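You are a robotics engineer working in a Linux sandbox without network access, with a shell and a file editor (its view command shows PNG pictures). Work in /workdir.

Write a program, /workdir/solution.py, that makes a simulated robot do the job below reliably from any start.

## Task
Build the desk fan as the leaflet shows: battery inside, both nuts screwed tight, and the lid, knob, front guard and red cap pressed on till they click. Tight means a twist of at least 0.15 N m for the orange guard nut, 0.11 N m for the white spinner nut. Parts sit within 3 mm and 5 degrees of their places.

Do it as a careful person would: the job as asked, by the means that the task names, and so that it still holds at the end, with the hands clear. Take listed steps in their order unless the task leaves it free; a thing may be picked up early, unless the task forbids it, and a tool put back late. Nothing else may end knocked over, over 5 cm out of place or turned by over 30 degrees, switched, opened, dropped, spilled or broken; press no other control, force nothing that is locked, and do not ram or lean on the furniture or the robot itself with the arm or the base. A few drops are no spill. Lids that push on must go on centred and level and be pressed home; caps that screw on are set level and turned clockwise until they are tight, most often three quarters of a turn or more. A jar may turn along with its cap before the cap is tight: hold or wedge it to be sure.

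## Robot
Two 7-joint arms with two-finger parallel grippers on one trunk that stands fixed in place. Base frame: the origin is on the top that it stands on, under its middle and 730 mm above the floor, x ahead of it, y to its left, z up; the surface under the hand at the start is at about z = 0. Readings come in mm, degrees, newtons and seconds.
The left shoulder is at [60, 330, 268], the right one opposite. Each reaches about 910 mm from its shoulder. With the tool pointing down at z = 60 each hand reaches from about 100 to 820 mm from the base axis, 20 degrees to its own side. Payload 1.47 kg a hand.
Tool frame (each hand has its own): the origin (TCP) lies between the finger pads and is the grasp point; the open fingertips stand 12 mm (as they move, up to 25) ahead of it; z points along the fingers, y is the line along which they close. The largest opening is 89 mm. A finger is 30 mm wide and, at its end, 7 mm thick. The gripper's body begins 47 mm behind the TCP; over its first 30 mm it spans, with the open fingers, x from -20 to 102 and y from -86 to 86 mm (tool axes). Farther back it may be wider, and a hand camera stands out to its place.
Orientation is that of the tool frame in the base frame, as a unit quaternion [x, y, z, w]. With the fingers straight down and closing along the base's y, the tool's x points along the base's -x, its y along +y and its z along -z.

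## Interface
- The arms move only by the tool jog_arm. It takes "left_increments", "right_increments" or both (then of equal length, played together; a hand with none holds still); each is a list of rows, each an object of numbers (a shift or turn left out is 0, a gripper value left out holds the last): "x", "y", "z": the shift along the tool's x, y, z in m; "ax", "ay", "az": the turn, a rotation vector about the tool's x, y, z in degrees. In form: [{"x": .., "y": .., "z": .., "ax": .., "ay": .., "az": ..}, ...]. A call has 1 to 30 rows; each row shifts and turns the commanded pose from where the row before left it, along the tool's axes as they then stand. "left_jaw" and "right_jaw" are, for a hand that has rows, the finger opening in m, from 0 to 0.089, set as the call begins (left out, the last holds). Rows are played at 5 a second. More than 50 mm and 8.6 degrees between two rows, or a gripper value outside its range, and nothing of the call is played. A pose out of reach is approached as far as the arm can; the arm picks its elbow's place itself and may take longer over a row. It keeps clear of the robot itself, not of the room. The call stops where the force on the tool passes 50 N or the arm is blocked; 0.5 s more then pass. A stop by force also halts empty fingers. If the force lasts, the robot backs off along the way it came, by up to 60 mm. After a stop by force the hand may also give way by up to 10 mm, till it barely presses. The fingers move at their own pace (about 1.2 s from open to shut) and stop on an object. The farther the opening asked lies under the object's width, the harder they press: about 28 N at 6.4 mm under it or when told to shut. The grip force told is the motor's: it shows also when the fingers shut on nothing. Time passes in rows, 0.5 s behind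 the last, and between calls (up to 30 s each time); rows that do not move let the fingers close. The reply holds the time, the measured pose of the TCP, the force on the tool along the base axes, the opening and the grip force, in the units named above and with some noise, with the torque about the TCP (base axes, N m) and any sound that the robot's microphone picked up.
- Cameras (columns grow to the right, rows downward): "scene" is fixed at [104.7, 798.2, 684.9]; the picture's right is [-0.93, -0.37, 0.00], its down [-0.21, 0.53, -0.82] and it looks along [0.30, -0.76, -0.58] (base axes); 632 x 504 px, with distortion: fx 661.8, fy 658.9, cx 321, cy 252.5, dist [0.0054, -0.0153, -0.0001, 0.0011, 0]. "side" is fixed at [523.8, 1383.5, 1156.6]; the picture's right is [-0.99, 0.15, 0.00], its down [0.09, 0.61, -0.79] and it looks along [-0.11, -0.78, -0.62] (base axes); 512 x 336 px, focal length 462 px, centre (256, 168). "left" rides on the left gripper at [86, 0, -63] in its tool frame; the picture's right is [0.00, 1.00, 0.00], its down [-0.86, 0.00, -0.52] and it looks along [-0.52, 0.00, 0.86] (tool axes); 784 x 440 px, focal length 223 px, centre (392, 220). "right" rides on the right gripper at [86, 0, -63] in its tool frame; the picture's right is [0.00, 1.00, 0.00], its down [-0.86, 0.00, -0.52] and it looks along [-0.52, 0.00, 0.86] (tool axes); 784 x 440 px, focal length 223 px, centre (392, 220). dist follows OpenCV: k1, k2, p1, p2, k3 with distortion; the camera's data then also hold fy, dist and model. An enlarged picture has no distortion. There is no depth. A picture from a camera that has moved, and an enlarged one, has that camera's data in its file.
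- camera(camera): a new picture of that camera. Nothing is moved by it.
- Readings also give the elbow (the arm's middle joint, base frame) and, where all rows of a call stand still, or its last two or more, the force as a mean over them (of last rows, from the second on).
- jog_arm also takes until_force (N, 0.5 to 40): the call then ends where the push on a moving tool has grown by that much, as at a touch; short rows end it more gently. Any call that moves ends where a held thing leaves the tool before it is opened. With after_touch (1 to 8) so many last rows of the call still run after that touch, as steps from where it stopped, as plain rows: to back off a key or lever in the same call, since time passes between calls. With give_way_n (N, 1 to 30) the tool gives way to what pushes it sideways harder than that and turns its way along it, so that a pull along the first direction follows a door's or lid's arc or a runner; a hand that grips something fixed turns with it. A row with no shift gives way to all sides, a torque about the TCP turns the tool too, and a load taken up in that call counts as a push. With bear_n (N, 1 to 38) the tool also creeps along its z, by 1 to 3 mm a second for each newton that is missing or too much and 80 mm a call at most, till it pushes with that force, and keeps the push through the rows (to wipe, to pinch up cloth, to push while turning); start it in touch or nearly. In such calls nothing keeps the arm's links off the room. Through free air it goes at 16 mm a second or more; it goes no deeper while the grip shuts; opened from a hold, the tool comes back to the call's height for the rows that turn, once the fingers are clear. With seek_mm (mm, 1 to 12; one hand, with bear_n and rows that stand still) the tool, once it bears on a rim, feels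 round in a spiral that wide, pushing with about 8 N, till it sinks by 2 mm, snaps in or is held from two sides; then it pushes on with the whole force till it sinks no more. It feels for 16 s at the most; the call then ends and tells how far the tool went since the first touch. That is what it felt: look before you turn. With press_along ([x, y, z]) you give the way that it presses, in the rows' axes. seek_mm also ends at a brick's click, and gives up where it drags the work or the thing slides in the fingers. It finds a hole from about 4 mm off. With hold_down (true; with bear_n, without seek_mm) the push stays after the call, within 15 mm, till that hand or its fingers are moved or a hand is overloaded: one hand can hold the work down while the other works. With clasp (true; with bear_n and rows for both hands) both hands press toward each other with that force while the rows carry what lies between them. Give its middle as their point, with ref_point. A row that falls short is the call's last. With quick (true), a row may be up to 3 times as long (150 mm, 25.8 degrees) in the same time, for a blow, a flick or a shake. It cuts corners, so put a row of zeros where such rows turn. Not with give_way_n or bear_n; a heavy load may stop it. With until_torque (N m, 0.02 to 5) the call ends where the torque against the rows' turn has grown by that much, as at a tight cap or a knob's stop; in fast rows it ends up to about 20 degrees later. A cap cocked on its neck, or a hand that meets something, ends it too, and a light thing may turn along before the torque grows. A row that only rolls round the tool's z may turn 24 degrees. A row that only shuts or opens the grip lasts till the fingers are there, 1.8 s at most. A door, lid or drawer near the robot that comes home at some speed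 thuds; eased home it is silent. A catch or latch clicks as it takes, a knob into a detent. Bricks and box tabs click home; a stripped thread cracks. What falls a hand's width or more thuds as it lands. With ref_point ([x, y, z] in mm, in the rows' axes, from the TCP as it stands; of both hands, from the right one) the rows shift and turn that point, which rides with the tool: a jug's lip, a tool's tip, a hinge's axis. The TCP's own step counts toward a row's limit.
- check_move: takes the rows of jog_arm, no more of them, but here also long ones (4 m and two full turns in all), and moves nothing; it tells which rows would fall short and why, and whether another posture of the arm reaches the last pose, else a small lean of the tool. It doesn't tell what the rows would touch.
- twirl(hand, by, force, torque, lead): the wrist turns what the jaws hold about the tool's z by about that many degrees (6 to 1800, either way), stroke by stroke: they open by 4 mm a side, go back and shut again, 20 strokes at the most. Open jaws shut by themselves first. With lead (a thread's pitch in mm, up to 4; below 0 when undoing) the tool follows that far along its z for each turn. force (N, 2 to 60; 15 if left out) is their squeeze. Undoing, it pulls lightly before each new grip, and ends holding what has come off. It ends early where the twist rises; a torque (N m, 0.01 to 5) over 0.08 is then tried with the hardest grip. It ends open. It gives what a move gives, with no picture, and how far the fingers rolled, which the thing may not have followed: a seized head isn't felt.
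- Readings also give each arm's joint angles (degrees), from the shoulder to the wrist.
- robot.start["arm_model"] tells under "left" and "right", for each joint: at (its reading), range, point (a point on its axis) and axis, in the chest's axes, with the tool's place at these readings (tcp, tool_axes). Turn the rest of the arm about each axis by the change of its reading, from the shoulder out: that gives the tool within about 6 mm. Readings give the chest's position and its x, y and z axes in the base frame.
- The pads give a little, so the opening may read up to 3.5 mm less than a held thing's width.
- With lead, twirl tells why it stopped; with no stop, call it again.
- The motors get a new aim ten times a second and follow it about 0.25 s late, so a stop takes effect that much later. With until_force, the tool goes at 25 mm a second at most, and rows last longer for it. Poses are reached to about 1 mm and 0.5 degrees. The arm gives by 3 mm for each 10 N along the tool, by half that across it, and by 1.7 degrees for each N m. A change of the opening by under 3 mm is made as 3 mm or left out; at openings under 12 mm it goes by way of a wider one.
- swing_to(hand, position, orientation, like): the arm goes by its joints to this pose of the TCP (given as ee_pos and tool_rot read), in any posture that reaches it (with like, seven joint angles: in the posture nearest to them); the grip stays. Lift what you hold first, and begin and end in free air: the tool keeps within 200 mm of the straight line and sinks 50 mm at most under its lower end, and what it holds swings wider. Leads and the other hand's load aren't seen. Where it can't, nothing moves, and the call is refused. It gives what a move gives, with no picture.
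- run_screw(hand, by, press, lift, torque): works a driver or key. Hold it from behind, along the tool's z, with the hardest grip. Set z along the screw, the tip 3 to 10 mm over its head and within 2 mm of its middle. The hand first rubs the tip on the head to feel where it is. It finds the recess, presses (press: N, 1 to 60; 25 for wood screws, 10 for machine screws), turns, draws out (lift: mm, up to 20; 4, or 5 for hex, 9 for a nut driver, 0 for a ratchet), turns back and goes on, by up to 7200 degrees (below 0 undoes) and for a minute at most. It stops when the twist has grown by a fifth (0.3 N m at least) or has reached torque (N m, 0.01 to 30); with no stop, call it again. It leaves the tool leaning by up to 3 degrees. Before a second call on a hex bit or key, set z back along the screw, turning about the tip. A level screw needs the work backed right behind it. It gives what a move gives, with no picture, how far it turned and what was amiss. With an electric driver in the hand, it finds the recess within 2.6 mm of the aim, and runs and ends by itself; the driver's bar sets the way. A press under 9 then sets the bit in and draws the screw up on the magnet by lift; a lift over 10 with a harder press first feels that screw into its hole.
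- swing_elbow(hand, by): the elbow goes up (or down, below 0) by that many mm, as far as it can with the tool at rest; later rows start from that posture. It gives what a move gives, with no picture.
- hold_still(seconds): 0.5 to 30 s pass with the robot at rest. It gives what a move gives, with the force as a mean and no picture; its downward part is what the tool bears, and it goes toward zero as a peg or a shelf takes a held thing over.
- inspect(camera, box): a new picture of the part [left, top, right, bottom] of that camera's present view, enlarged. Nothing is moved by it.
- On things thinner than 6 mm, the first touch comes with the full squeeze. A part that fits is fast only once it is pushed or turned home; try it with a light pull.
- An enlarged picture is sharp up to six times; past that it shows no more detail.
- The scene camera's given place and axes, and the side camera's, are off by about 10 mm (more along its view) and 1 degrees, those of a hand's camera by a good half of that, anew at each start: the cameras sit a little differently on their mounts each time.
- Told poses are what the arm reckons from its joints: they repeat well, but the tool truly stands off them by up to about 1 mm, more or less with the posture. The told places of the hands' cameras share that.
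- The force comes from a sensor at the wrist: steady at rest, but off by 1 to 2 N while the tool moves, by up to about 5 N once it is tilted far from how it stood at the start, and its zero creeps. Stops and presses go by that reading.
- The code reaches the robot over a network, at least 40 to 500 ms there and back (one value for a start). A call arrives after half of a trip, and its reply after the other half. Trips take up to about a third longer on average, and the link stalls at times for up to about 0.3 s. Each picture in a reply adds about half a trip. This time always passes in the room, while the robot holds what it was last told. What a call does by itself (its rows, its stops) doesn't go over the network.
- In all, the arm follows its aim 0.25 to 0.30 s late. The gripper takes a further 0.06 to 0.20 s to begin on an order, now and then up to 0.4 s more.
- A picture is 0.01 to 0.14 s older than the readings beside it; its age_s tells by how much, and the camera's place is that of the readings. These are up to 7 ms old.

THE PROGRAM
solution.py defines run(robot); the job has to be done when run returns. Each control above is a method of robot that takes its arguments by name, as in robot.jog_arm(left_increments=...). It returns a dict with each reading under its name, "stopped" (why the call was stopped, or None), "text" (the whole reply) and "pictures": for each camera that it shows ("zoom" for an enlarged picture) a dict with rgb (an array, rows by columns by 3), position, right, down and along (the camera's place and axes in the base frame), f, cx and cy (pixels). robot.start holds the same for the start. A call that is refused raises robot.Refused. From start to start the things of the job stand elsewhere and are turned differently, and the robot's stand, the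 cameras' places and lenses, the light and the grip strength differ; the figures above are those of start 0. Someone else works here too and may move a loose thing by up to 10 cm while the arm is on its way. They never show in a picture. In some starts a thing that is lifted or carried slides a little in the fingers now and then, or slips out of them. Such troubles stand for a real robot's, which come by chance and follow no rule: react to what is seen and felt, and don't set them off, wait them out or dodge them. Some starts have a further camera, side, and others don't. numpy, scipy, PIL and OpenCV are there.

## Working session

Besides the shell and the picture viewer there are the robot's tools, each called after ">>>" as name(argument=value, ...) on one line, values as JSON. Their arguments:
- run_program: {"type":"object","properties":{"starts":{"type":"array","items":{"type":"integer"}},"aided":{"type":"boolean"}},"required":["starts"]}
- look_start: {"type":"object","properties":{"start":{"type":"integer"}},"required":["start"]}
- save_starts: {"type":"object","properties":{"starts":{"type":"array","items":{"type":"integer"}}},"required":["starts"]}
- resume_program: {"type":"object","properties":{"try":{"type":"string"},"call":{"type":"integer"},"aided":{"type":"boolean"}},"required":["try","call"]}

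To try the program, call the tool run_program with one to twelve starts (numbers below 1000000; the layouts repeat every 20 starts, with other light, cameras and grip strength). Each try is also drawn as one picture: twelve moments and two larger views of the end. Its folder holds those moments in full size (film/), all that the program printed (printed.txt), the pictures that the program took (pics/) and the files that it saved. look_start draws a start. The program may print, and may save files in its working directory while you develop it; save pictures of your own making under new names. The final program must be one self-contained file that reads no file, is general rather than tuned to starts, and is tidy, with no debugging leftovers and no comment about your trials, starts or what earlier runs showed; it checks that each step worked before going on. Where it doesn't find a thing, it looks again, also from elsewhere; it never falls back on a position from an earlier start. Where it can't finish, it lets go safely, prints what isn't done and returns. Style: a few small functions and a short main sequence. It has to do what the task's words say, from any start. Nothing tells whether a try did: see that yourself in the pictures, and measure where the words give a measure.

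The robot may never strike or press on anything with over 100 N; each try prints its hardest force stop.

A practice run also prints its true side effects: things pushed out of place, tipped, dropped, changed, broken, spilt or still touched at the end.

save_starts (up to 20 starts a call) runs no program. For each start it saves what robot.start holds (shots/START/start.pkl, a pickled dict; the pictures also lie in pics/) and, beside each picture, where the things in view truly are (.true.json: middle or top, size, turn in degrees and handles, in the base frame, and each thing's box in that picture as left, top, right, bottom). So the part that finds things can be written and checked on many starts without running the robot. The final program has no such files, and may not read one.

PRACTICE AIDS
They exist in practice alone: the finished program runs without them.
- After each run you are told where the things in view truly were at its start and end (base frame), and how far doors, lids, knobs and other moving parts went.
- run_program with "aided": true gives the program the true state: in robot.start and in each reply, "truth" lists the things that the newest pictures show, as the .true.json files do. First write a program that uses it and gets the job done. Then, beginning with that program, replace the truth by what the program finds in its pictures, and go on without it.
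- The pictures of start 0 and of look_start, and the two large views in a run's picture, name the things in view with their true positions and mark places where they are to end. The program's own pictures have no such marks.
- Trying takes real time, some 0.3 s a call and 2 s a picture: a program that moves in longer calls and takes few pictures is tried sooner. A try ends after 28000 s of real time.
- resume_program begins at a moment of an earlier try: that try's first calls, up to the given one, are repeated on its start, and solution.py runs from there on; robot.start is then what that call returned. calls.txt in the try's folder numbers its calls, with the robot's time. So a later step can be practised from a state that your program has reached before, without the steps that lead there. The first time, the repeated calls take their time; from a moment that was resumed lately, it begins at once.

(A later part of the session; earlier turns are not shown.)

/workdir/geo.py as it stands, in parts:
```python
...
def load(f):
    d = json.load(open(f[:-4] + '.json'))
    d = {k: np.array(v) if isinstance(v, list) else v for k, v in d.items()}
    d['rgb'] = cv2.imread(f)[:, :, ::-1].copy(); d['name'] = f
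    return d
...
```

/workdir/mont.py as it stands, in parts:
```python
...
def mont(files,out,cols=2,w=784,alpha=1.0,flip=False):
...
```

```bash
cd /workdir && ls && cat build.sh && for f in src/a_geom.py src/b_parts.py src/c_vision.py; do echo "### $f"; cat $f; done
```

```text
__pycache__
build.sh
col.py
g1.py
g2.py
g3.py
g4.py
geo.py
lib0.py
mont.py
pics
prm_l0.json
prm_r0.json
runs
shots
solution.py
src
start0
t_vis.py
v
#!/bin/bash
# build.sh main [nodebug]
cd /workdir/src
cat a_geom.py b_parts.py c_vision.py d_hand.py $1 > ../solution.py
[ -z "$2" ] && cat z_debug.py >> ../solution.py
python3 -m py_compile ../solution.py; wc -l ../solution.py
### src/a_geom.py
import cv2
import numpy as np
from scipy.optimize import least_squares
from scipy.spatial.transform import Rotation

TRAY_Z = 4.
inv = np.linalg.inv
norm = np.linalg.norm


# ---------------------------------------------------------------- geometry

def frame(xyz=(0, 0, 0), yaw=0., tilt=(0, 0)):
    T = np.eye(4)
    turn = Rotation.from_rotvec([*tilt, 0], degrees=True) * Rotation.from_euler('z', yaw, degrees=True)
    T[:3] = np.c_[turn.as_matrix(), xyz]
    return T


def apply(T, points):
    return np.asarray(points, float) @ T[:3, :3].T + T[:3, 3]


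def yaw_of(T):
    return np.degrees(np.arctan2(T[1, 0] - T[0, 1], T[0, 0] + T[1, 1]))


def tilt_of(T):
    return np.degrees(np.arccos(np.clip(T[2, 2], -1, 1)))


def wrap(angle, period=360.):
    return (angle + period / 2) % period - period / 2


# An edge is a row of samples: place, tangent, and a normal that has to face the camera.

def outline(corners, z, seen, n):
    corners = np.asarray(corners, float)
    runs = np.roll(corners, -1, 0) - corners
    xy = (corners[:, None] + np.linspace(.1, .9, n)[:, None] * runs[:, None]).reshape(-1, 2)
    return edge(xy, np.repeat(runs / norm(runs, axis=1, keepdims=True), n, 0), z, seen)


def edge(xy, along, z, seen):
    zero = np.zeros(len(xy))
    out = np.c_[along[:, 1], -along[:, 0], zero]
    normal = {'near': out, 'far': -out, 'all': out * 0 + [0, 0, 1]}[seen]
    return np.stack([np.c_[xy, zero + z], np.c_[along, zero], normal], 1)


def ring(r, z, seen='all', at=(0, 0), n=60):
    a = np.arange(n) * 2 * np.pi / n
    return edge(at + r * np.c_[np.cos(a), np.sin(a)], np.c_[-np.sin(a), np.cos(a)], z, seen)


def rect(x, y, z, seen='all', at=(0, 0), n=20):
    return outline(np.array([[-x, -y], [x, -y], [x, y], [-x, y]]) / 2 + at, z, seen, n)


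def disc(r):
    return lambda x, y: np.hypot(x, y) < r


def band(inner, outer):
    return lambda x, y: abs(np.hypot(x, y) - (inner + outer) / 2) < (outer - inner) / 2


def slab(length, width, at=(0, 0)):
    return lambda x, y: (abs(x - at[0]) < length / 2) & (abs(y - at[1]) < width / 2)


def vanes(x, y):
    r, a = np.hypot(x, y), np.radians(wrap(np.degrees(np.arctan2(y, x)), 120))
    return (r < 14) | (r * abs(np.sin(a)) < np.interp(r * np.cos(a), [12, 45, 62, 71, 72], [7, 22, 20, 9, -1]))
### src/b_parts.py


# ---------------------------------------------------------------- the kit
# Lengths are in mm. Each part has its origin in the middle of its underside.

class Part:
    def __init__(self, name, colour, shape, level, radius, height, edges, period=0, **fitting):
        self.name, self.colour, self.shape, self.level = name, colour, shape, level
        self.radius, self.height, self.period = radius, height, period
        self.edges = np.concatenate(edges)
        self.__dict__.update(fitting)


BAY, PIN, SHAFT = (-61.5, 22.), (-61.5, -52.), (67.7, 0.)

BASE = Part('base', 'pale', lambda x, y: slab(215, 156)(x, y) & ~slab(62, 68, BAY)(x, y), 33, 133, 162,
            [rect(214.9, 156, 32.5, 'far', n=40), rect(66.8, 72.9, 33.2, 'near', BAY),
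             ring(32.8, 103.8, 'far', SHAFT), ring(7, 128, 'all', SHAFT, 20)], period=360)
BATTERY = Part('battery', 'green', slab(70, 37), 14, 40, 19,
               [rect(69.6, 36.2, 17.2, 'far'), rect(69.6, 36.2, 1.5, 'near')], period=180)
LID = Part('lid', 'pale', slab(80, 74), 8, 55, 19,
           [rect(79.8, 73.8, 7.7, 'far'), rect(79.8, 73.8, 5.5, 'near'), rect(32.5, 10.7, 18.4, n=8)], period=180)
KNOB = Part('knob', 'yellow', disc(14), 12, 14, 17, [ring(13.45, 16.3), ring(13.45, 0, 'near')])
REAR_GUARD = Part('rear guard', 'pale', band(80, 87), 38, 87, 40,
                  [ring(86.2, 40, n=120), ring(82.2, 40, n=120), ring(32, 3), ring(14.3, 3)])
GUARD_NUT = Part('guard nut', 'orange', band(14, 22), 12, 22, 14, [ring(22, 14), ring(14.2, 14), ring(22, 0, 'near')])
BLADE = Part('blade', 'blue', vanes, 11, 72, 22, [ring(13.9, 22), ring(3.3, 22, n=24), ring(13.9, 0, 'near')], period=120)
SPINNER = Part('spinner nut', 'pale', disc(12), 17, 13, 21, [ring(12.9, 16.8), ring(12.9, 0, 'near')])
FRONT_GUARD = Part('front guard', 'blue', band(82, 90), 10, 90, 57,
                   [ring(22, 57), ring(8.45, 57, n=30), ring(90, 12, n=120), ring(82.4, 12, n=120)])
CAP = Part('red cap', 'red', disc(19), 13, 19, 18, [ring(18.95, 15.6), ring(18.95, 7.1, 'near')])
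PARTS = [BATTERY, LID, KNOB, REAR_GUARD, GUARD_NUT, BLADE, SPINNER, FRONT_GUARD, CAP]
### src/c_vision.py


# ---------------------------------------------------------------- seeing

HUES = {'red': (2, 11, .5), 'orange': (21, 7, .5), 'yellow': (47, 8, .6), 'green': (137, 30, .33), 'blue': (216, 14, .35)}


class View:
    """A picture together with the pose of the camera that took it."""

    def __init__(self, picture, camera):
        self.camera, self.f = camera, picture['f']
        self.centre = np.array([picture['cx'], picture['cy']]) - .5
        self.rgb = cv2.GaussianBlur(picture['rgb'].astype(np.float32), (0, 0), 1.)
        self.size = np.array(self.rgb.shape[1::-1])

    def project(self, points, nudge=np.eye(4)):
        """Pixels of the points, and how many pixels a millimetre spans there."""
        q = apply(inv(self.camera @ nudge), points)
        scale = self.f / np.maximum(q[..., 2], 1)
        return q[..., :2] * scale[..., None] + self.centre, scale

    def sample(self, uv):
        return cv2.remap(self.rgb, uv.astype(np.float32), None, cv2.INTER_LINEAR)


def colour_map(rgb, colour):
    """How well each pixel fits a colour, from 0 to 1; 'pale' is any grey brighter than the tray."""
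    hue, saturation, value = cv2.split(cv2.cvtColor(rgb / 255, cv2.COLOR_RGB2HSV))
    if colour in HUES:
        middle, spread, least = HUES[colour]
        return ((abs(wrap(hue - middle)) < spread) & (saturation > least) & (value > .1)).astype(np.float32)
    grey = (saturation < .3) & (value > .06)
    tray = np.percentile(value[grey], 15) if grey.any() else 1
    return (grey * np.clip((value / tray - 1.4) / .6, 0, 1)).astype(np.float32)


def spot(view, part, middle, half, z=TRAY_Z, step=2., count=3):
    """Rough poses of a part that stands at height z, found by its shape in a top view; the best first."""
    xs, ys = (np.arange(m - h - part.radius, m + h + part.radius, step) for m, h in zip(middle, np.broadcast_to(half, 2)))
    x, y = np.meshgrid(xs, ys)
    seen = colour_map(view.sample(view.project(np.dstack([x, y, x * 0 + z + part.level]))[0]), part.colour)
    k = int(part.radius / step + 12 / step)
    grid = np.dstack([*np.meshgrid(*[np.arange(-k, k + 1) * step] * 2), np.zeros((2 * k + 1,) * 2)])
    yaws = np.arange(0, part.period or 1, 5)
    scores = []
    for yaw in yaws:
        inside = part.shape(*apply(frame(yaw=-yaw), grid).transpose(2, 0, 1)[:2])
        away = cv2.distanceTransform((~inside).astype(np.uint8), cv2.DIST_L2, 3) * step
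        around = (away > 2) & (away < 12)
        scores.append(cv2.filter2D(seen, -1, inside / inside.sum() - around / around.sum(), borderType=cv2.BORDER_CONSTANT))
    best, turn = np.max(scores, 0), np.argmax(scores, 0)
    found = []
    while len(found) < count and best.max() > .35:
        i = np.unravel_index(best.argmax(), best.shape)
        found.append((best[i], frame([x[i], y[i], z], yaws[turn[i]])))
        best[np.hypot(x - x[i], y - y[i]) < part.radius] = 0
    return found


def trace(view, edges, pose, reach, nudge):
    """Search across each visible edge sample for the picture's edge: samples, pixels, normals, found."""
    points = apply(pose, edges[:, 0])
    uv, scale = view.project(points, nudge)
    facing = (((view.camera @ nudge)[:3, 3] - points) * (edges[:, 2] @ pose[:3, :3].T)).sum(1) > 0
    shown = facing & (abs(uv - view.size / 2) < view.size / 2 - 5).all(1)
    edges, uv = edges[shown], uv[shown]
    if len(edges) < 8:
        return edges[:0, 0], uv[:0], uv[:0], np.zeros(0, bool)
    along = view.project(apply(pose, edges[:, 0] + .1 * edges[:, 1]), nudge)[0] - uv
    along /= norm(along, axis=1, keepdims=True)
    across = along[:, ::-1] * [1, -1]
    span = np.clip(reach * np.median(scale[shown]), 2.5, 100)
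    s = np.arange(-np.ceil(span) - 1, np.ceil(span) + 1.1, .5)
    profile = sum(view.sample((uv + k * along)[:, None] + s[:, None] * across[:, None]) for k in (-3, -1.5, 0, 1.5, 3)) / 5
    slope, s = norm(profile[:, 2:] - profile[:, :-2], axis=2), s[2:-2]
    before, here, after = slope[:, :-2], slope[:, 1:-1], slope[:, 2:]
    merit = (here >= before) * (here >= after) * (here > 2.5) * np.sqrt(here) * np.exp(-(s / span) ** 2)
    at = np.arange(len(uv)), merit.argmax(1)
    offset = s[at[1]] + .25 * (before - after)[at] / np.minimum((before + after - 2 * here)[at], -1e-6)
    return edges[:, 0], uv + offset[:, None] * across, across, merit[at] > 0


def fit(views, edges, pose, slack, reach=3., camera_slack=(0,) * 6):
    """Adjust a pose, and if asked the camera's mount, till the edges lie on those in the pictures.

    The slacks tell how far x, y, z (mm) and the turns about them (degrees) may be off.
    Returns the pose, the share of the edges that matched, and the mount's correction.
    """
    slack = np.r_[slack, camera_slack].astype(float)
    free, change = slack > 0, np.zeros(12)

    def poses(x):
        change[free] = x
        return pose @ frame(change[:3], change[5], change[3:5]), frame(change[6:9], change[11], change[9:11])

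    def misses(x):
        moved, nudge = poses(x)
        out = []
        for view, (points, target, across, found) in zip(views, traces):
            uv, scale = view.project(apply(moved, points[found]), nudge)
            out.append(((uv - target[found]) * across[found]).sum(1) / scale)
        return np.concatenate(out)

    x = change[free]
    for span in np.geomspace(reach, .7, 3 + int(np.sqrt(3 * reach))):
        moved, nudge = poses(x)
        traces = [trace(view, edges, moved, span, nudge) for view in views]
        soft = max(span / 4, .2)
        x = least_squares(lambda x: np.r_[misses(x), x / slack[free] * soft], x, loss='cauchy', f_scale=soft, max_nfev=8).x
    matched = (abs(misses(x)) < .5).sum() / max(sum(len(t[0]) for t in traces), 30)
    return poses(x)[0], matched, poses(x)[1]
```

```bash
cd /workdir && for f in src/d_hand.py src/e_exp.py src/z_debug.py; do echo "### $f"; cat $f; done; ls runs/006_start0 | head -80
```

```text
### src/d_hand.py


# ---------------------------------------------------------------- moving

FINGERS_DOWN = np.diag([-1., 1., -1., 1.])
SHOULDER = (60., 330.)
TRAVEL_Z = 270.
STILL = [{'z': 0.}]


def tool(xyz, yaw):
    """Fingers down; at yaw 0 they close along y and the camera is on the robot's side."""
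    return frame(xyz, yaw) @ FINGERS_DOWN


def raised(pose, by):
    return frame((0, 0, by)) @ pose


def fingertip(opening):
    """How far the fingertips stand ahead of the TCP: they swing on 55 mm links."""
    return np.sqrt(55 ** 2 - (opening / 2 - 9) ** 2) - 30


class Hand:
    def __init__(self, robot, side):
        self.robot, self.side, self.sign = robot, side, 1 if side == 'left' else -1
        self.read(robot.start)
        picture = robot.start['pictures'][side]
        self.lens = picture
        self.told_mount = inv(self.pose) @ self.camera_of(picture)
        self.mount = self.told_mount

    @staticmethod
    def camera_of(picture):
        return np.r_[np.c_[picture['right'], picture['down'], picture['along'], picture['position']], [[0, 0, 0, 1]]]

    def read(self, reply):
        self.pose = frame(reply[self.side + '_ee_pos'])
        self.pose[:3, :3] = Rotation.from_quat(reply[self.side + '_tool_rot']).as_matrix()
        self.width = reply[self.side + '_grip_width']
        self.force = np.array(reply[self.side + '_wrist_force'])
        self.joints = reply[self.side + '_joint angles']
        return reply

    @property
    def xyz(self):
        return self.pose[:3, 3].copy()

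    def heading(self, pose):
        return np.degrees(np.arctan2(pose[1, 3] - self.sign * SHOULDER[1], pose[0, 3] - SHOULDER[0]))

    def wrist(self, pose):
        """How far the wrist is turned from the middle of its range, which ends with the camera facing the shoulder."""
        return wrap(yaw_of(pose @ FINGERS_DOWN) - self.heading(pose) - 180)

    def jog(self, rows, jaw=None, **options):
        if jaw is not None:
            options[self.side + '_jaw'] = float(np.clip(jaw, 0, 89)) / 1000
        return self.read(self.robot.jog_arm(**{self.side + '_increments': rows}, **options))

    def move(self, goal, step=45., jaw=None, settle=2, **options):
        """Go straight to a pose, turning the way round that the wrist allows."""
        joint = self.sign * self.joints[6]
        wrist = joint + wrap(self.wrist(self.pose) - joint)
        turn = self.wrist(goal) - wrist + self.heading(goal) - self.heading(self.pose)
        lean = Rotation.from_matrix((frame(yaw=-turn) @ goal @ inv(self.pose))[:3, :3]).as_rotvec(degrees=True)
        shift = goal[:3, 3] - self.xyz
        n = int(np.ceil(max(norm(shift) / step, (abs(turn) + norm(lean)) / 8.3, 1)))
        share = np.cumsum(np.r_[0, .4, np.ones(n - 1), .4, .2]) / n
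        start = Rotation.from_matrix(self.pose[:3, :3])
        path = [Rotation.from_euler('z', turn * s, degrees=True) * Rotation.from_rotvec(lean * s, degrees=True) * start for s in share]
        steps = [(*a.inv().apply(shift * s / 1000), *(a.inv() * b).as_rotvec(degrees=True))
                 for a, b, s in zip(path, path[1:], np.diff(share))]
        rows = [dict(zip(('x', 'y', 'z', 'ax', 'ay', 'az'), map(float, s))) for s in steps] + STILL * settle
        for first in range(0, len(rows), 30):
            reply = self.jog(rows[first:first + 30], jaw, **options)
            if reply['stopped']:
                break
        return reply

    def travel(self, goal, height=TRAVEL_Z, jaw=None):
        """Go up, across and down."""
        if self.xyz[2] < height - 5:
            self.move(raised(self.pose, height - self.xyz[2]), settle=0)
        self.move(raised(goal, max(height - goal[2, 3], 0)), jaw=jaw, settle=0 if goal[2, 3] < height else 2)
        if goal[2, 3] < height:
            self.move(goal)

    def grip(self, opening):
        return self.jog(STILL * 8, opening)

    def look(self, part=None, pose=None, margin=10.):
        """A picture of the hand's camera, enlarged round a part if one is given."""
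        size = np.array(self.lens['rgb'].shape[1::-1])
        box = np.r_[0, 0, size]
        if part:
            q = apply(inv(self.pose @ self.mount) @ pose, part.edges[:, 0])
            scale = self.lens['f'] / np.maximum(q[:, 2:], 1)
            uv = q[:, :2] * scale + [self.lens['cx'], self.lens['cy']]
            low, high = np.clip((uv - margin * scale).min(0), 0, size), np.clip((uv + margin * scale).max(0), 0, size)
            half = max(((high - low) / size).max(), 1 / 6) * size / 2
            middle = np.clip((low + high) / 2, half, size - half)
            box = np.r_[middle - half, middle + half]
        picture = self.robot.inspect(camera=self.side, box=[int(round(b)) for b in box])['pictures']['zoom']
        self.pose[:3, :3] = (self.camera_of(picture) @ inv(self.told_mount))[:3, :3]
        return View(picture, self.pose @ self.mount)
### src/e_exp.py

ON_TRAY = (10, 10, 0, 0, 0, 5)
LOOSE = (5, 5, 5, 3, 3, 3)

def calibrate(hand):
    hand.travel(tool((320, 0, 290), 0))
    base = spot(hand.look(), BASE, (350, 0), (200, 400), step=3)[0][1]
    views = []
    for yaw, side in ((0, 1), (0, -1), (180, -1), (180, 1)):
        hand.move(tool((base[0, 3] + (15 if yaw else -15), base[1, 3] + 70 * side * hand.sign, TRAVEL_Z), yaw))
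        views.append(hand.look(BASE, base, 25))
    base, matched, nudge = fit(views, BASE.edges, base, (20, 20, 0, 0, 0, 5), 15, (8, 8, 15, 1, 1, 1))
    hand.mount = hand.mount @ nudge
    log('CAL', nudge[:3, 3], Rotation.from_matrix(nudge[:3, :3]).as_rotvec(degrees=True))
    return base

def park(hand):
    hand.travel(tool((320, 400 * hand.sign, 290), -90 * hand.sign))

def run(robot):
    L, R = Hand(robot, 'left'), Hand(robot, 'right')
    park(R)
    bl = calibrate(L); park(L)
    br = calibrate(R)
    R.travel(tool((320, 0, 290), 0))
    v = R.look()
    poses = {}
    for p in PARTS:
        c = spot(v, p, (350, 0), (170, 500))
        poses[p.name] = fit([R.look(p, c[0][1])], p.edges, c[0][1], ON_TRAY, 4)[0]
    park(R)
    pickle.dump(dict(L=(L.told_mount, L.mount), R=(R.told_mount, R.mount), bl=bl, br=br, poses=poses, lens={k: v for k, v in L.lens.items()}), open('state.pkl', 'wb'))
    # fingertip heights by touch
    spot_ = apply(br, (-40, -170 - 90, 0))
    R.travel(tool((spot_[0], -500, 60), 90))
    for w in (0, 27, 44, 60):
        R.grip(w)
        R.move(tool((spot_[0], -500, 29), 90))
        R.move(tool((spot_[0], -500, 15), 90), step=1, until_force=3)
        R.read(robot.hold_still(seconds=.5))
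        R.move(raised(R.pose, 15))
    for i in range(3):
        R.move(tool((spot_[0], -500, 60), 90))
    R.jog([{'z': -0.001}]); R.jog([{'z': -0.001}]); R.jog(STILL); R.jog(STILL)
    L.travel(tool((spot_[0] + 30, -130, 230), -90))
    R.move(tool((spot_[0], -400, 120), 90))
    R.grip(44)
    L.look()
    R.move(tool((spot_[0], -400, 120), 180))
    L.look()
### src/z_debug.py


# ================================================================ DEBUG (not in the final build)
import pickle, time as _time
np.set_printoptions(precision=2, suppress=True, linewidth=220)
_LOG = open('log.txt', 'w')
_N = {'call': 0, 'pic': 0, 'clock': 0}
def log(*a):
    print(f"[{_N['call']:3d} {_N['clock']:5.0f}s]", *a, file=_LOG, flush=True)
def ps(T):
    r = Rotation.from_matrix((T @ inv(frame(yaw=yaw_of(T))))[:3, :3]).as_rotvec(degrees=True)
    return f"{T[:3, 3]} yaw {yaw_of(T):.1f} tilt {r[:2]}"
class _Robot:
    def __init__(s, r): s._r = r; s.start = r.start; s.Refused = r.Refused
    def __getattr__(s, name):
        f = getattr(s._r, name)
        def call(**k):
            _N['call'] += 1
            try: rep = f(**k)
            except s._r.Refused as e:
                log('REFUSED', name, e); raise
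            if 'clock' in rep:
                _N['clock'] = rep['clock']
                side = k.get('hand') or ('left' if 'left_increments' in k else 'right')
                std = ('clock', 'left_', 'right_', 'chest', 'left joints', 'right joints')
                extra = [l for l in rep['text'].split('\n') if not l.startswith(std)]
                opts = {a: (round(b, 4) if isinstance(b, float) else b) for a, b in k.items() if 'increments' not in a}
                T = np.eye(4); T[:3, :3] = Rotation.from_quat(rep[side + '_tool_rot']).as_matrix()
                log(name[:5], side[0], opts or '', '->', rep[side + '_ee_pos'], f"y{yaw_of(T @ FINGERS_DOWN):.1f} t{tilt_of(T @ FINGERS_DOWN):.1f} j7 {rep[side + '_joint angles'][6]:.0f}", 'w', rep[side + '_grip_width'], rep[side + '_grip_force'],
                    'F', rep[side + '_wrist_force'], 'M', rep[side + '_torque'], rep['stopped'] or '', extra or '')
            if rep.get('truth'): _N['truth'] = rep['truth']
            return rep
        return call
_fit = fit
def fit(views, edges, pose, *a, **k):
    out = _fit(views, edges, pose, *a, **k)
    name = next((p.name for p in [BASE] + PARTS if p.edges is edges), 'x')
    for v in views:
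        im = np.ascontiguousarray(v.rgb[:, :, ::-1].astype(np.uint8))
        pts, target, across, found = trace(v, edges, out[0], .7, out[2])
        if len(pts):
            uv, sc = v.project(apply(out[0], pts), out[2])
            ok = found & (abs(((uv - target) * across).sum(1) / sc) < .5)
            for (u, w), o in zip(uv, ok): cv2.circle(im, (int(u * 8), int(w * 8)), 12, (0, 255, 0) if o else (255, 0, 255), -1, cv2.LINE_AA, 3)
        _N['pic'] += 1
        cv2.imwrite(f"f{_N['pic']:03d}_c{_N['call']}_{name.replace(' ', '')}.jpg", im, [cv2.IMWRITE_JPEG_QUALITY, 80])
    log(f"   fit f{_N['pic']:03d}", name, ps(out[0]), f'q {out[1]:.2f}', 'moved', out[0][:3, 3] - pose[:3, 3])
    return out
_look = Hand.look
_CAMS = {}
def _look2(self, *a, **k):
    v = _look(self, *a, **k)
    _CAMS[_N['call']] = (self.side, v.camera, self.pose.copy(), self.width)
    pickle.dump(_CAMS, open('cams.pkl', 'wb'))
    return v
Hand.look = _look2
_run = run
def run(robot):
    t = _time.time()
    try: _run(_Robot(robot))
    finally: log('END real', round(_time.time() - t))
calls.txt
cams.pkl
f001_c12_base.jpg
f002_c12_base.jpg
f003_c12_base.jpg
f004_c12_base.jpg
f005_c24_base.jpg
f006_c24_base.jpg
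f007_c24_base.jpg
f008_c24_base.jpg
f009_c27_battery.jpg
f010_c28_lid.jpg
f011_c29_knob.jpg
f012_c30_rearguard.jpg
f013_c31_guardnut.jpg
f014_c32_blade.jpg
f015_c33_spinnernut.jpg
f016_c34_frontguard.jpg
f017_c35_redcap.jpg
film
film.png
log.txt
pics
printed.txt
solution.py
state.pkl
```

```bash
cd /workdir && cat runs/006_start0/log.txt | cut -c1-260; ls runs/006_start0/pics | tail; python3 -c "
import json
d=json.load(open('shots/0/pics/000_scene.true.json'))
print(json.dumps(d)[:3000])"
```

```text
[  1     7s] jog_a r  -> [333.5, -392.5, 287.8] y119.7 t0.3 j7 54 w 88.7 0.1 F [0.4, -0.1, 0.3] M [0.02, 0.06, 0.01]  
[  2     9s] jog_a r  -> [319.9, -399.3, 289.5] y90.2 t0.0 j7 79 w 88.7 0.1 F [0.3, 0.2, 0.4] M [-0.02, 0.03, 0.01]  
[  3    11s] jog_a l  -> [320.2, -0.1, 290.1] y0.0 t0.1 j7 -129 w 88.7 0.1 F [0.0, -0.1, 0.2] M [0.0, 0.02, 0.0]  
[  5    13s] jog_a l  -> [325.5, 16.9, 270.1] y0.0 t0.1 j7 -131 w 88.7 0.0 F [0.1, -0.1, 0.1] M [0.0, 0.01, 0.0]  
[  7    16s] jog_a l  -> [326.7, -122.9, 270.1] y0.1 t0.5 j7 -119 w 88.7 0.1 F [0.1, 0.1, 0.1] M [-0.03, 0.03, -0.01]  
[  9    22s] jog_a l  -> [355.9, -123.2, 269.8] y179.9 t0.2 j7 57 w 88.7 0.1 F [0.1, 0.0, 0.1] M [-0.01, 0.02, -0.01]  
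[ 11    24s] jog_a l  -> [356.3, 17.3, 270.3] y179.9 t0.2 j7 48 w 88.7 0.0 F [0.0, 0.0, 0.1] M [0.0, 0.01, -0.01]  
[ 12    24s]    fit f004 base [333.77 -49.47   4.  ] yaw 0.1 tilt [0. 0.] q 0.80 moved [-7.23  3.53  0.  ]
[ 12    24s] CAL [ 3.67 -4.01 -4.02] [0.48 0.17 0.02]
[ 13    28s] jog_a l  -> [317.5, 399.9, 290.9] y-90.0 t0.2 j7 93 w 88.7 0.0 F [-0.1, -0.4, 0.1] M [0.05, -0.02, 0.0]  
[ 14    35s] jog_a r  -> [321.1, -42.9, 289.7] y-29.5 t0.2 j7 -98 w 88.7 0.1 F [0.2, 0.2, 0.2] M [-0.02, 0.02, -0.01]  
[ 15    37s] jog_a r  -> [320.7, 0.0, 290.1] y-0.1 t0.3 j7 -125 w 88.7 0.1 F [0.4, -0.1, 0.5] M [0.02, 0.04, 0.01]  
[ 17    40s] jog_a r  -> [326.0, -122.9, 269.2] y-0.2 t0.4 j7 -130 w 88.7 0.0 F [0.3, 0.2, 0.5] M [-0.03, 0.04, 0.0]  
[ 19    42s] jog_a r  -> [325.8, 17.0, 270.7] y0.2 t0.3 j7 -125 w 88.7 0.2 F [0.0, -0.1, 0.1] M [0.01, -0.02, -0.01]  
[ 21    48s] jog_a r  -> [356.1, 17.1, 270.6] y-179.9 t0.4 j7 50 w 88.7 0.1 F [-0.1, 0.0, 0.1] M [-0.02, -0.02, -0.01]  
[ 23    51s] jog_a r  -> [355.3, -122.7, 270.1] y179.7 t0.5 j7 40 w 88.7 0.1 F [0.4, 0.1, 0.1] M [-0.02, 0.05, 0.0]  
[ 24    51s]    fit f008 base [339.31 -49.85   4.  ] yaw -0.1 tilt [0. 0.] q 0.73 moved [-1.69  3.15  0.  ]
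[ 24    51s] CAL [  3.48   0.11 -11.07] [-0.28 -0.02  0.18]
[ 25    57s] jog_a r  -> [320.2, 0.5, 290.4] y-0.1 t0.3 j7 -122 w 88.7 0.1 F [0.1, 0.1, 0.4] M [-0.01, 0.01, 0.0]  
[ 27    57s]    fit f009 battery [445.52  85.02   4.  ] yaw -0.2 tilt [0. 0.] q 0.75 moved [ 1.52 -0.98  0.  ]
[ 28    57s]    fit f010 lid [ 279.19 -201.97    4.  ] yaw 89.9 tilt [0. 0.] q 0.98 moved [0.19 1.03 0.  ]
[ 29    57s]    fit f011 knob [ 269.07 -290.06    4.  ] yaw -2.4 tilt [0. 0.] q 0.96 moved [ 1.07 -4.06  0.  ]
[ 30    57s]    fit f012 rear guard [424.32 232.44   4.  ] yaw 0.4 tilt [0. 0.] q 0.90 moved [1.32 1.44 0.  ]
[ 31    57s]    fit f013 guard nut [ 379.4  -185.11    4.  ] yaw 0.0 tilt [0. 0.] q 1.00 moved [ 1.4  -1.11  0.  ]
[ 32    57s]    fit f014 blade [302.04 120.62   4.  ] yaw -0.0 tilt [0. 0.] q 0.93 moved [0.04 0.62 0.  ]
[ 33    57s]    fit f015 spinner nut [ 454.2  -185.09    4.  ] yaw -2.6 tilt [0. 0.] q 0.99 moved [-0.8  -0.09  0.  ]
[ 34    57s]    fit f016 front guard [ 421.09 -332.19    4.  ] yaw -0.7 tilt [0. 0.] q 0.93 moved [ 1.09 -0.19  0.  ]
[ 35    57s]    fit f017 red cap [ 268.91 -360.09    4.  ] yaw 0.0 tilt [0. 0.] q 0.99 moved [-0.09 -1.09  0.  ]
[ 36    67s] jog_a r  -> [320.7, -356.6, 290.2] y119.3 t0.4 j7 63 w 88.7 0.0 F [0.2, 0.1, 0.2] M [-0.02, 0.02, 0.01]  
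[ 37    69s] jog_a r  -> [321.3, -400.4, 290.2] y90.2 t0.2 j7 83 w 88.7 0.0 F [0.1, 0.3, 0.1] M [-0.06, 0.02, 0.0]  
[ 38    71s] jog_a r  -> [298.1, -499.6, 270.7] y90.2 t0.2 j7 70 w 88.7 0.0 F [0.4, 0.4, 0.2] M [-0.06, 0.05, 0.01]  
[ 39    74s] jog_a r  -> [298.6, -499.6, 59.2] y89.7 t0.2 j7 68 w 88.7 0.0 F [0.3, 0.2, 0.7] M [-0.03, 0.04, 0.01]  
[ 40    77s] jog_a r {'right_jaw': 0.0} -> [298.7, -499.6, 59.2] y89.7 t0.1 j7 68 w 0.0 22.7 F [0.4, 0.1, 0.7] M [-0.02, 0.06, 0.0]  
[ 41    79s] jog_a r  -> [298.6, -500.3, 29.4] y90.2 t0.0 j7 64 w 0.0 23.1 F [0.1, 0.2, 0.4] M [-0.02, 0.01, 0.0]  
[ 42    81s] jog_a r {'until_force': 3} -> [299.4, -500.2, 24.4] y90.2 t0.0 j7 62 w 0.0 23.2 F [0.6, 0.1, 0.8] M [0.02, 0.07, -0.01] stopped in row 8 (right hand): the force on the tool changed by as much as was asked; the commanded pose now lies on the row's 
[ 43    82s] hold_ r {'seconds': 0.5} -> [299.4, -500.3, 24.4] y90.2 t0.0 j7 62 w 0.0 22.7 F [0.5, 0.0, 0.7] M [0.02, 0.06, 0.0]  
[ 44    84s] jog_a r  -> [298.9, -500.2, 39.3] y90.2 t0.0 j7 65 w 0.0 22.2 F [0.5, 0.1, 0.5] M [-0.01, 0.07, 0.0]  
[ 45    87s] jog_a r {'right_jaw': 0.027} -> [298.9, -500.2, 39.2] y90.2 t0.0 j7 65 w 26.7 0.0 F [0.4, 0.2, 0.5] M [-0.02, 0.06, 0.0]  
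[ 46    88s] jog_a r  -> [299.2, -500.4, 29.0] y89.8 t0.2 j7 64 w 26.7 0.0 F [0.3, -0.3, 0.2] M [0.05, 0.05, 0.0]  
[ 47    90s] jog_a r {'until_force': 3} -> [299.7, -500.2, 25.3] y89.8 t0.2 j7 63 w 26.7 0.2 F [0.1, 0.0, 0.5] M [-0.01, -0.02, 0.01] stopped in row 8 (right hand): the force on the tool changed by as much as was asked; the commanded pose now lies on the row's
[ 48    92s] hold_ r {'seconds': 0.5} -> [299.6, -500.2, 25.3] y89.8 t0.2 j7 63 w 26.7 0.1 F [0.2, 0.0, 0.4] M [0.0, 0.0, 0.01]  
[ 49    93s] jog_a r  -> [299.2, -500.1, 40.5] y89.8 t0.2 j7 66 w 26.7 0.1 F [0.5, -0.3, 0.4] M [0.04, 0.07, 0.0]  
[ 50    96s] jog_a r {'right_jaw': 0.044} -> [299.1, -500.1, 40.5] y89.8 t0.2 j7 66 w 44.1 0.0 F [0.5, -0.2, 0.3] M [0.04, 0.08, 0.01]  
[ 51    98s] jog_a r  -> [299.2, -500.2, 28.6] y90.0 t0.1 j7 63 w 44.1 0.1 F [0.7, 0.0, 0.3] M [0.0, 0.09, 0.0]  
[ 52   100s] jog_a r {'until_force': 3} -> [299.3, -500.0, 23.9] y90.1 t0.2 j7 62 w 44.1 0.0 F [0.7, -0.2, 0.6] M [0.03, 0.07, 0.01] stopped in row 8 (right hand): the force on the tool changed by as much as was asked; the commanded pose now lies on the row's 
[ 53   101s] hold_ r {'seconds': 0.5} -> [299.2, -500.0, 24.0] y90.1 t0.1 j7 62 w 44.1 0.1 F [0.8, -0.2, 0.6] M [0.01, 0.08, 0.01]  
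[ 54   103s] jog_a r  -> [298.8, -500.0, 38.6] y90.0 t0.1 j7 65 w 44.1 0.1 F [0.2, 0.0, -0.1] M [0.01, 0.01, 0.0]  
[ 55   106s] jog_a r {'right_jaw': 0.06} -> [298.7, -500.0, 38.5] y90.0 t0.1 j7 65 w 60.0 0.1 F [0.1, -0.1, -0.1] M [0.01, 0.01, 0.01]  
[ 56   107s] jog_a r  -> [298.9, -499.7, 29.4] y90.1 t0.2 j7 63 w 60.0 0.0 F [0.3, 0.2, 0.5] M [-0.02, 0.05, 0.0]  
[ 57   110s] jog_a r {'until_force': 3} -> [299.2, -500.2, 21.0] y90.1 t0.2 j7 61 w 60.0 0.3 F [0.5, -0.1, 1.1] M [-0.02, 0.09, 0.02] stopped in row 11 (right hand): the force on the tool changed by as much as was asked; the commanded pose now lies on the row'
[ 58   111s] hold_ r {'seconds': 0.5} -> [299.2, -500.2, 21.0] y90.0 t0.2 j7 61 w 60.0 0.1 F [0.3, 0.0, 0.8] M [-0.02, 0.09, 0.01]  
[ 59   113s] jog_a r  -> [299.0, -500.2, 36.2] y90.1 t0.1 j7 65 w 60.0 0.1 F [0.1, 0.0, 0.2] M [0.02, 0.02, 0.0]  
[ 60   114s] jog_a r  -> [299.0, -499.8, 60.3] y90.1 t0.1 j7 67 w 60.0 0.1 F [0.0, 0.0, 0.5] M [0.02, -0.02, 0.0]  
[ 61   116s] jog_a r  -> [298.9, -499.8, 60.2] y90.0 t0.1 j7 67 w 60.0 0.1 F [-0.1, 0.0, 0.4] M [0.0, -0.01, -0.01]  
[ 62   118s] jog_a r  -> [298.4, -500.0, 60.1] y90.0 t0.6 j7 68 w 60.0 0.1 F [0.1, -0.1, 0.1] M [0.03, 0.01, 0.0]  
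[ 63   119s] jog_a r  -> [298.4, -500.0, 60.1] y90.0 t0.6 j7 68 w 60.0 0.1 F [0.1, -0.2, 0.1] M [0.04, 0.02, 0.0]  
[ 64   120s] jog_a r  -> [298.2, -500.1, 61.1] y90.0 t0.6 j7 68 w 60.0 0.1 F [0.2, 0.0, 0.3] M [0.01, 0.02, 0.01]  
[ 65   120s] jog_a r  -> [298.1, -500.0, 61.0] y90.0 t0.6 j7 68 w 60.0 0.0 F [0.2, 0.0, 0.3] M [0.01, 0.03, 0.0]  
[ 66   121s] jog_a r  -> [298.2, -500.0, 61.0] y90.0 t0.6 j7 68 w 60.0 0.1 F [0.3, 0.1, 0.4] M [0.0, 0.04, 0.0]  
[ 67   125s] jog_a l  -> [332.2, -130.6, 270.1] y-89.6 t0.1 j7 154 w 88.7 0.0 F [-0.1, -0.2, -0.1] M [0.04, -0.02, 0.0]  
[ 68   126s] jog_a l  -> [328.5, -130.4, 230.1] y-90.2 t0.1 j7 154 w 88.7 0.1 F [0.2, -0.4, 0.1] M [0.06, 0.01, 0.0]  
[ 69   129s] jog_a r  -> [299.1, -400.6, 121.0] y89.9 t0.3 j7 84 w 60.0 0.0 F [0.4, -0.1, 0.4] M [0.01, 0.06, 0.01]  
[ 70   131s] jog_a r {'right_jaw': 0.044} -> [299.1, -400.6, 121.0] y89.9 t0.3 j7 84 w 44.1 0.1 F [0.4, 0.0, 0.3] M [0.01, 0.06, 0.01]  
[ 72   135s] jog_a r  -> [298.8, -399.2, 119.8] y-179.9 t0.3 j7 7 w 44.1 0.1 F [-0.1, -0.3, 0.2] M [0.04, -0.02, 0.01]  
[ 73   135s] END real 108
041_zoom.json
041_zoom.png
042_zoom.json
042_zoom.png
043_zoom.json
043_zoom.png
090_zoom.json
090_zoom.png
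092_zoom.json
092_zoom.png
{"time_s": 0.0, "things": [{"name": "desk fan base", "centre": [334.0, -50.0, 85.0], "size": [156.0, 215.0, 162.0], "yaw": -90.0, "tilt": 0, "foot_top_z": [4.0, 166.0], "box": [308, 188, 461, 325]}, {"name": "green battery pack", "centre": [439.0, 85.0, 14.0], "size": [70.0, 37.0, 19.0], "yaw": 0.0, "tilt": 0, "foot_top_z": [4.0, 23.0], "box": [269, 294, 319, 326]}, {"name": "white rear guard", "centre": [418.0, 232.0, 24.0], "size": [173.0, 173.0, 40.0], "yaw": -90.0, "tilt": 0, "foot_top_z": [4.0, 44.0], "box": [198, 319, 328, 421]}, {"name": "blue fan blade", "centre": [290.0, 111.0, 15.0], "size": [120.0, 131.0, 22.0], "yaw": -120.0, "tilt": 0, "foot_top_z": [4.0, 26.0], "box": [327, 322, 414, 387]}, {"name": "grey battery lid", "centre": [274.0, -202.0, 14.0], "size": [80.0, 74.0, 19.0], "yaw": -90.0, "tilt": 0, "foot_top_z": [4.0, 23.0], "box": [417, 222, 468, 254]}, {"name": "yellow speed knob", "centre": [264.0, -290.0, 13.0], "size": [27.0, 27.0, 17.0], "yaw": -90.0, "tilt": 0, "foot_top_z": [4.0, 21.0], "box": [452, 207, 467, 222]}, {"name": "orange guard nut", "centre": [374.0, -185.0, 11.0], "size": [44.0, 44.0, 14.0], "yaw": -90.0, "tilt": 0, "foot_top_z": [4.0, 18.0], "box": [374, 222, 399, 240]}, {"name": "white spinner nut", "centre": [449.0, -185.0, 15.0], "size": [26.0, 26.0, 21.0], "yaw": -90.0, "tilt": 0, "foot_top_z": [4.0, 25.0]}, {"name": "blue rimmed front guard", "centre": [416.0, -332.0, 33.0], "size": [180.0, 180.0, 57.0], "yaw": -90.0, "tilt": 0, "foot_top_z": [4.0, 61.0], "box": [345, 158, 434, 216]}, {"name": "red centre cap", "centre": [264.0, -360.0, 13.0], "size": [38.0, 38.0, 18.0], "yaw": -90.0, "tilt": 0, "foot_top_z": [4.0, 22.0], "box": [457, 189, 477, 203]}, {"name": "black parts tray", "centre": [364.0, -50.0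, 4.0], "size": [760.0, 300.0, 8.0], "yaw": -90.0, "tilt": 0, "foot_top_z": [0.0, 8.0], "box": [169, 162, 497, 487]}, {"name": "fan leaflet", "centre": [632.0, 278.0, 133.0], "size": [420.0, 193.0, 265.0], "yaw": -89.0, "tilt": 0, "foot_top_z": [0.0, 265.0], "box": [-1, 130, 242, 507]}]}
```

```bash
cd /workdir && cat mont.py && python3 -c "
from mont import *
import glob
mont(sorted(glob.glob('runs/006_start0/f00[1-8]*.jpg')),'v/a.png',cols=2,w=700)
"; cat runs/006_start0/printed.txt | head -30; ls runs/006_start0/film
```

```text
import sys,cv2,numpy as np,glob,os
def mont(files,out,cols=2,w=784,alpha=1.0,flip=False):
    ims=[]
    for f in files:
        im=cv2.imread(f) if isinstance(f,str) else f
        if flip: im=im[::-1,::-1]
        h=int(w*440/784)
        s=min(w/im.shape[1],h/im.shape[0])
        im=cv2.resize(im,(int(im.shape[1]*s),int(im.shape[0]*s)),interpolation=cv2.INTER_AREA)
        c=np.zeros((h,w,3),np.uint8); c[:im.shape[0],:im.shape[1]]=cv2.convertScaleAbs(im,alpha=alpha)
        if isinstance(f,str): cv2.putText(c,os.path.basename(f)[:-4],(5,18),0,0.6,(0,255,255),2)
        ims.append(c)
    while len(ims)%cols: ims.append(np.zeros_like(ims[0]))
    cv2.imwrite(out,np.vstack([np.hstack(ims[i:i+cols]) for i in range(0,len(ims),cols)]))
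def zooms(run): return sorted(glob.glob(f'runs/{run}*/pics/*_zoom.png'))
00_0s.png
01_13s.png
02_28s.png
03_35s.png
04_48s.png
05_67s.png
06_79s.png
07_91s.png
08_101s.png
09_107s.png
10_121s.png
11_135s.png
```

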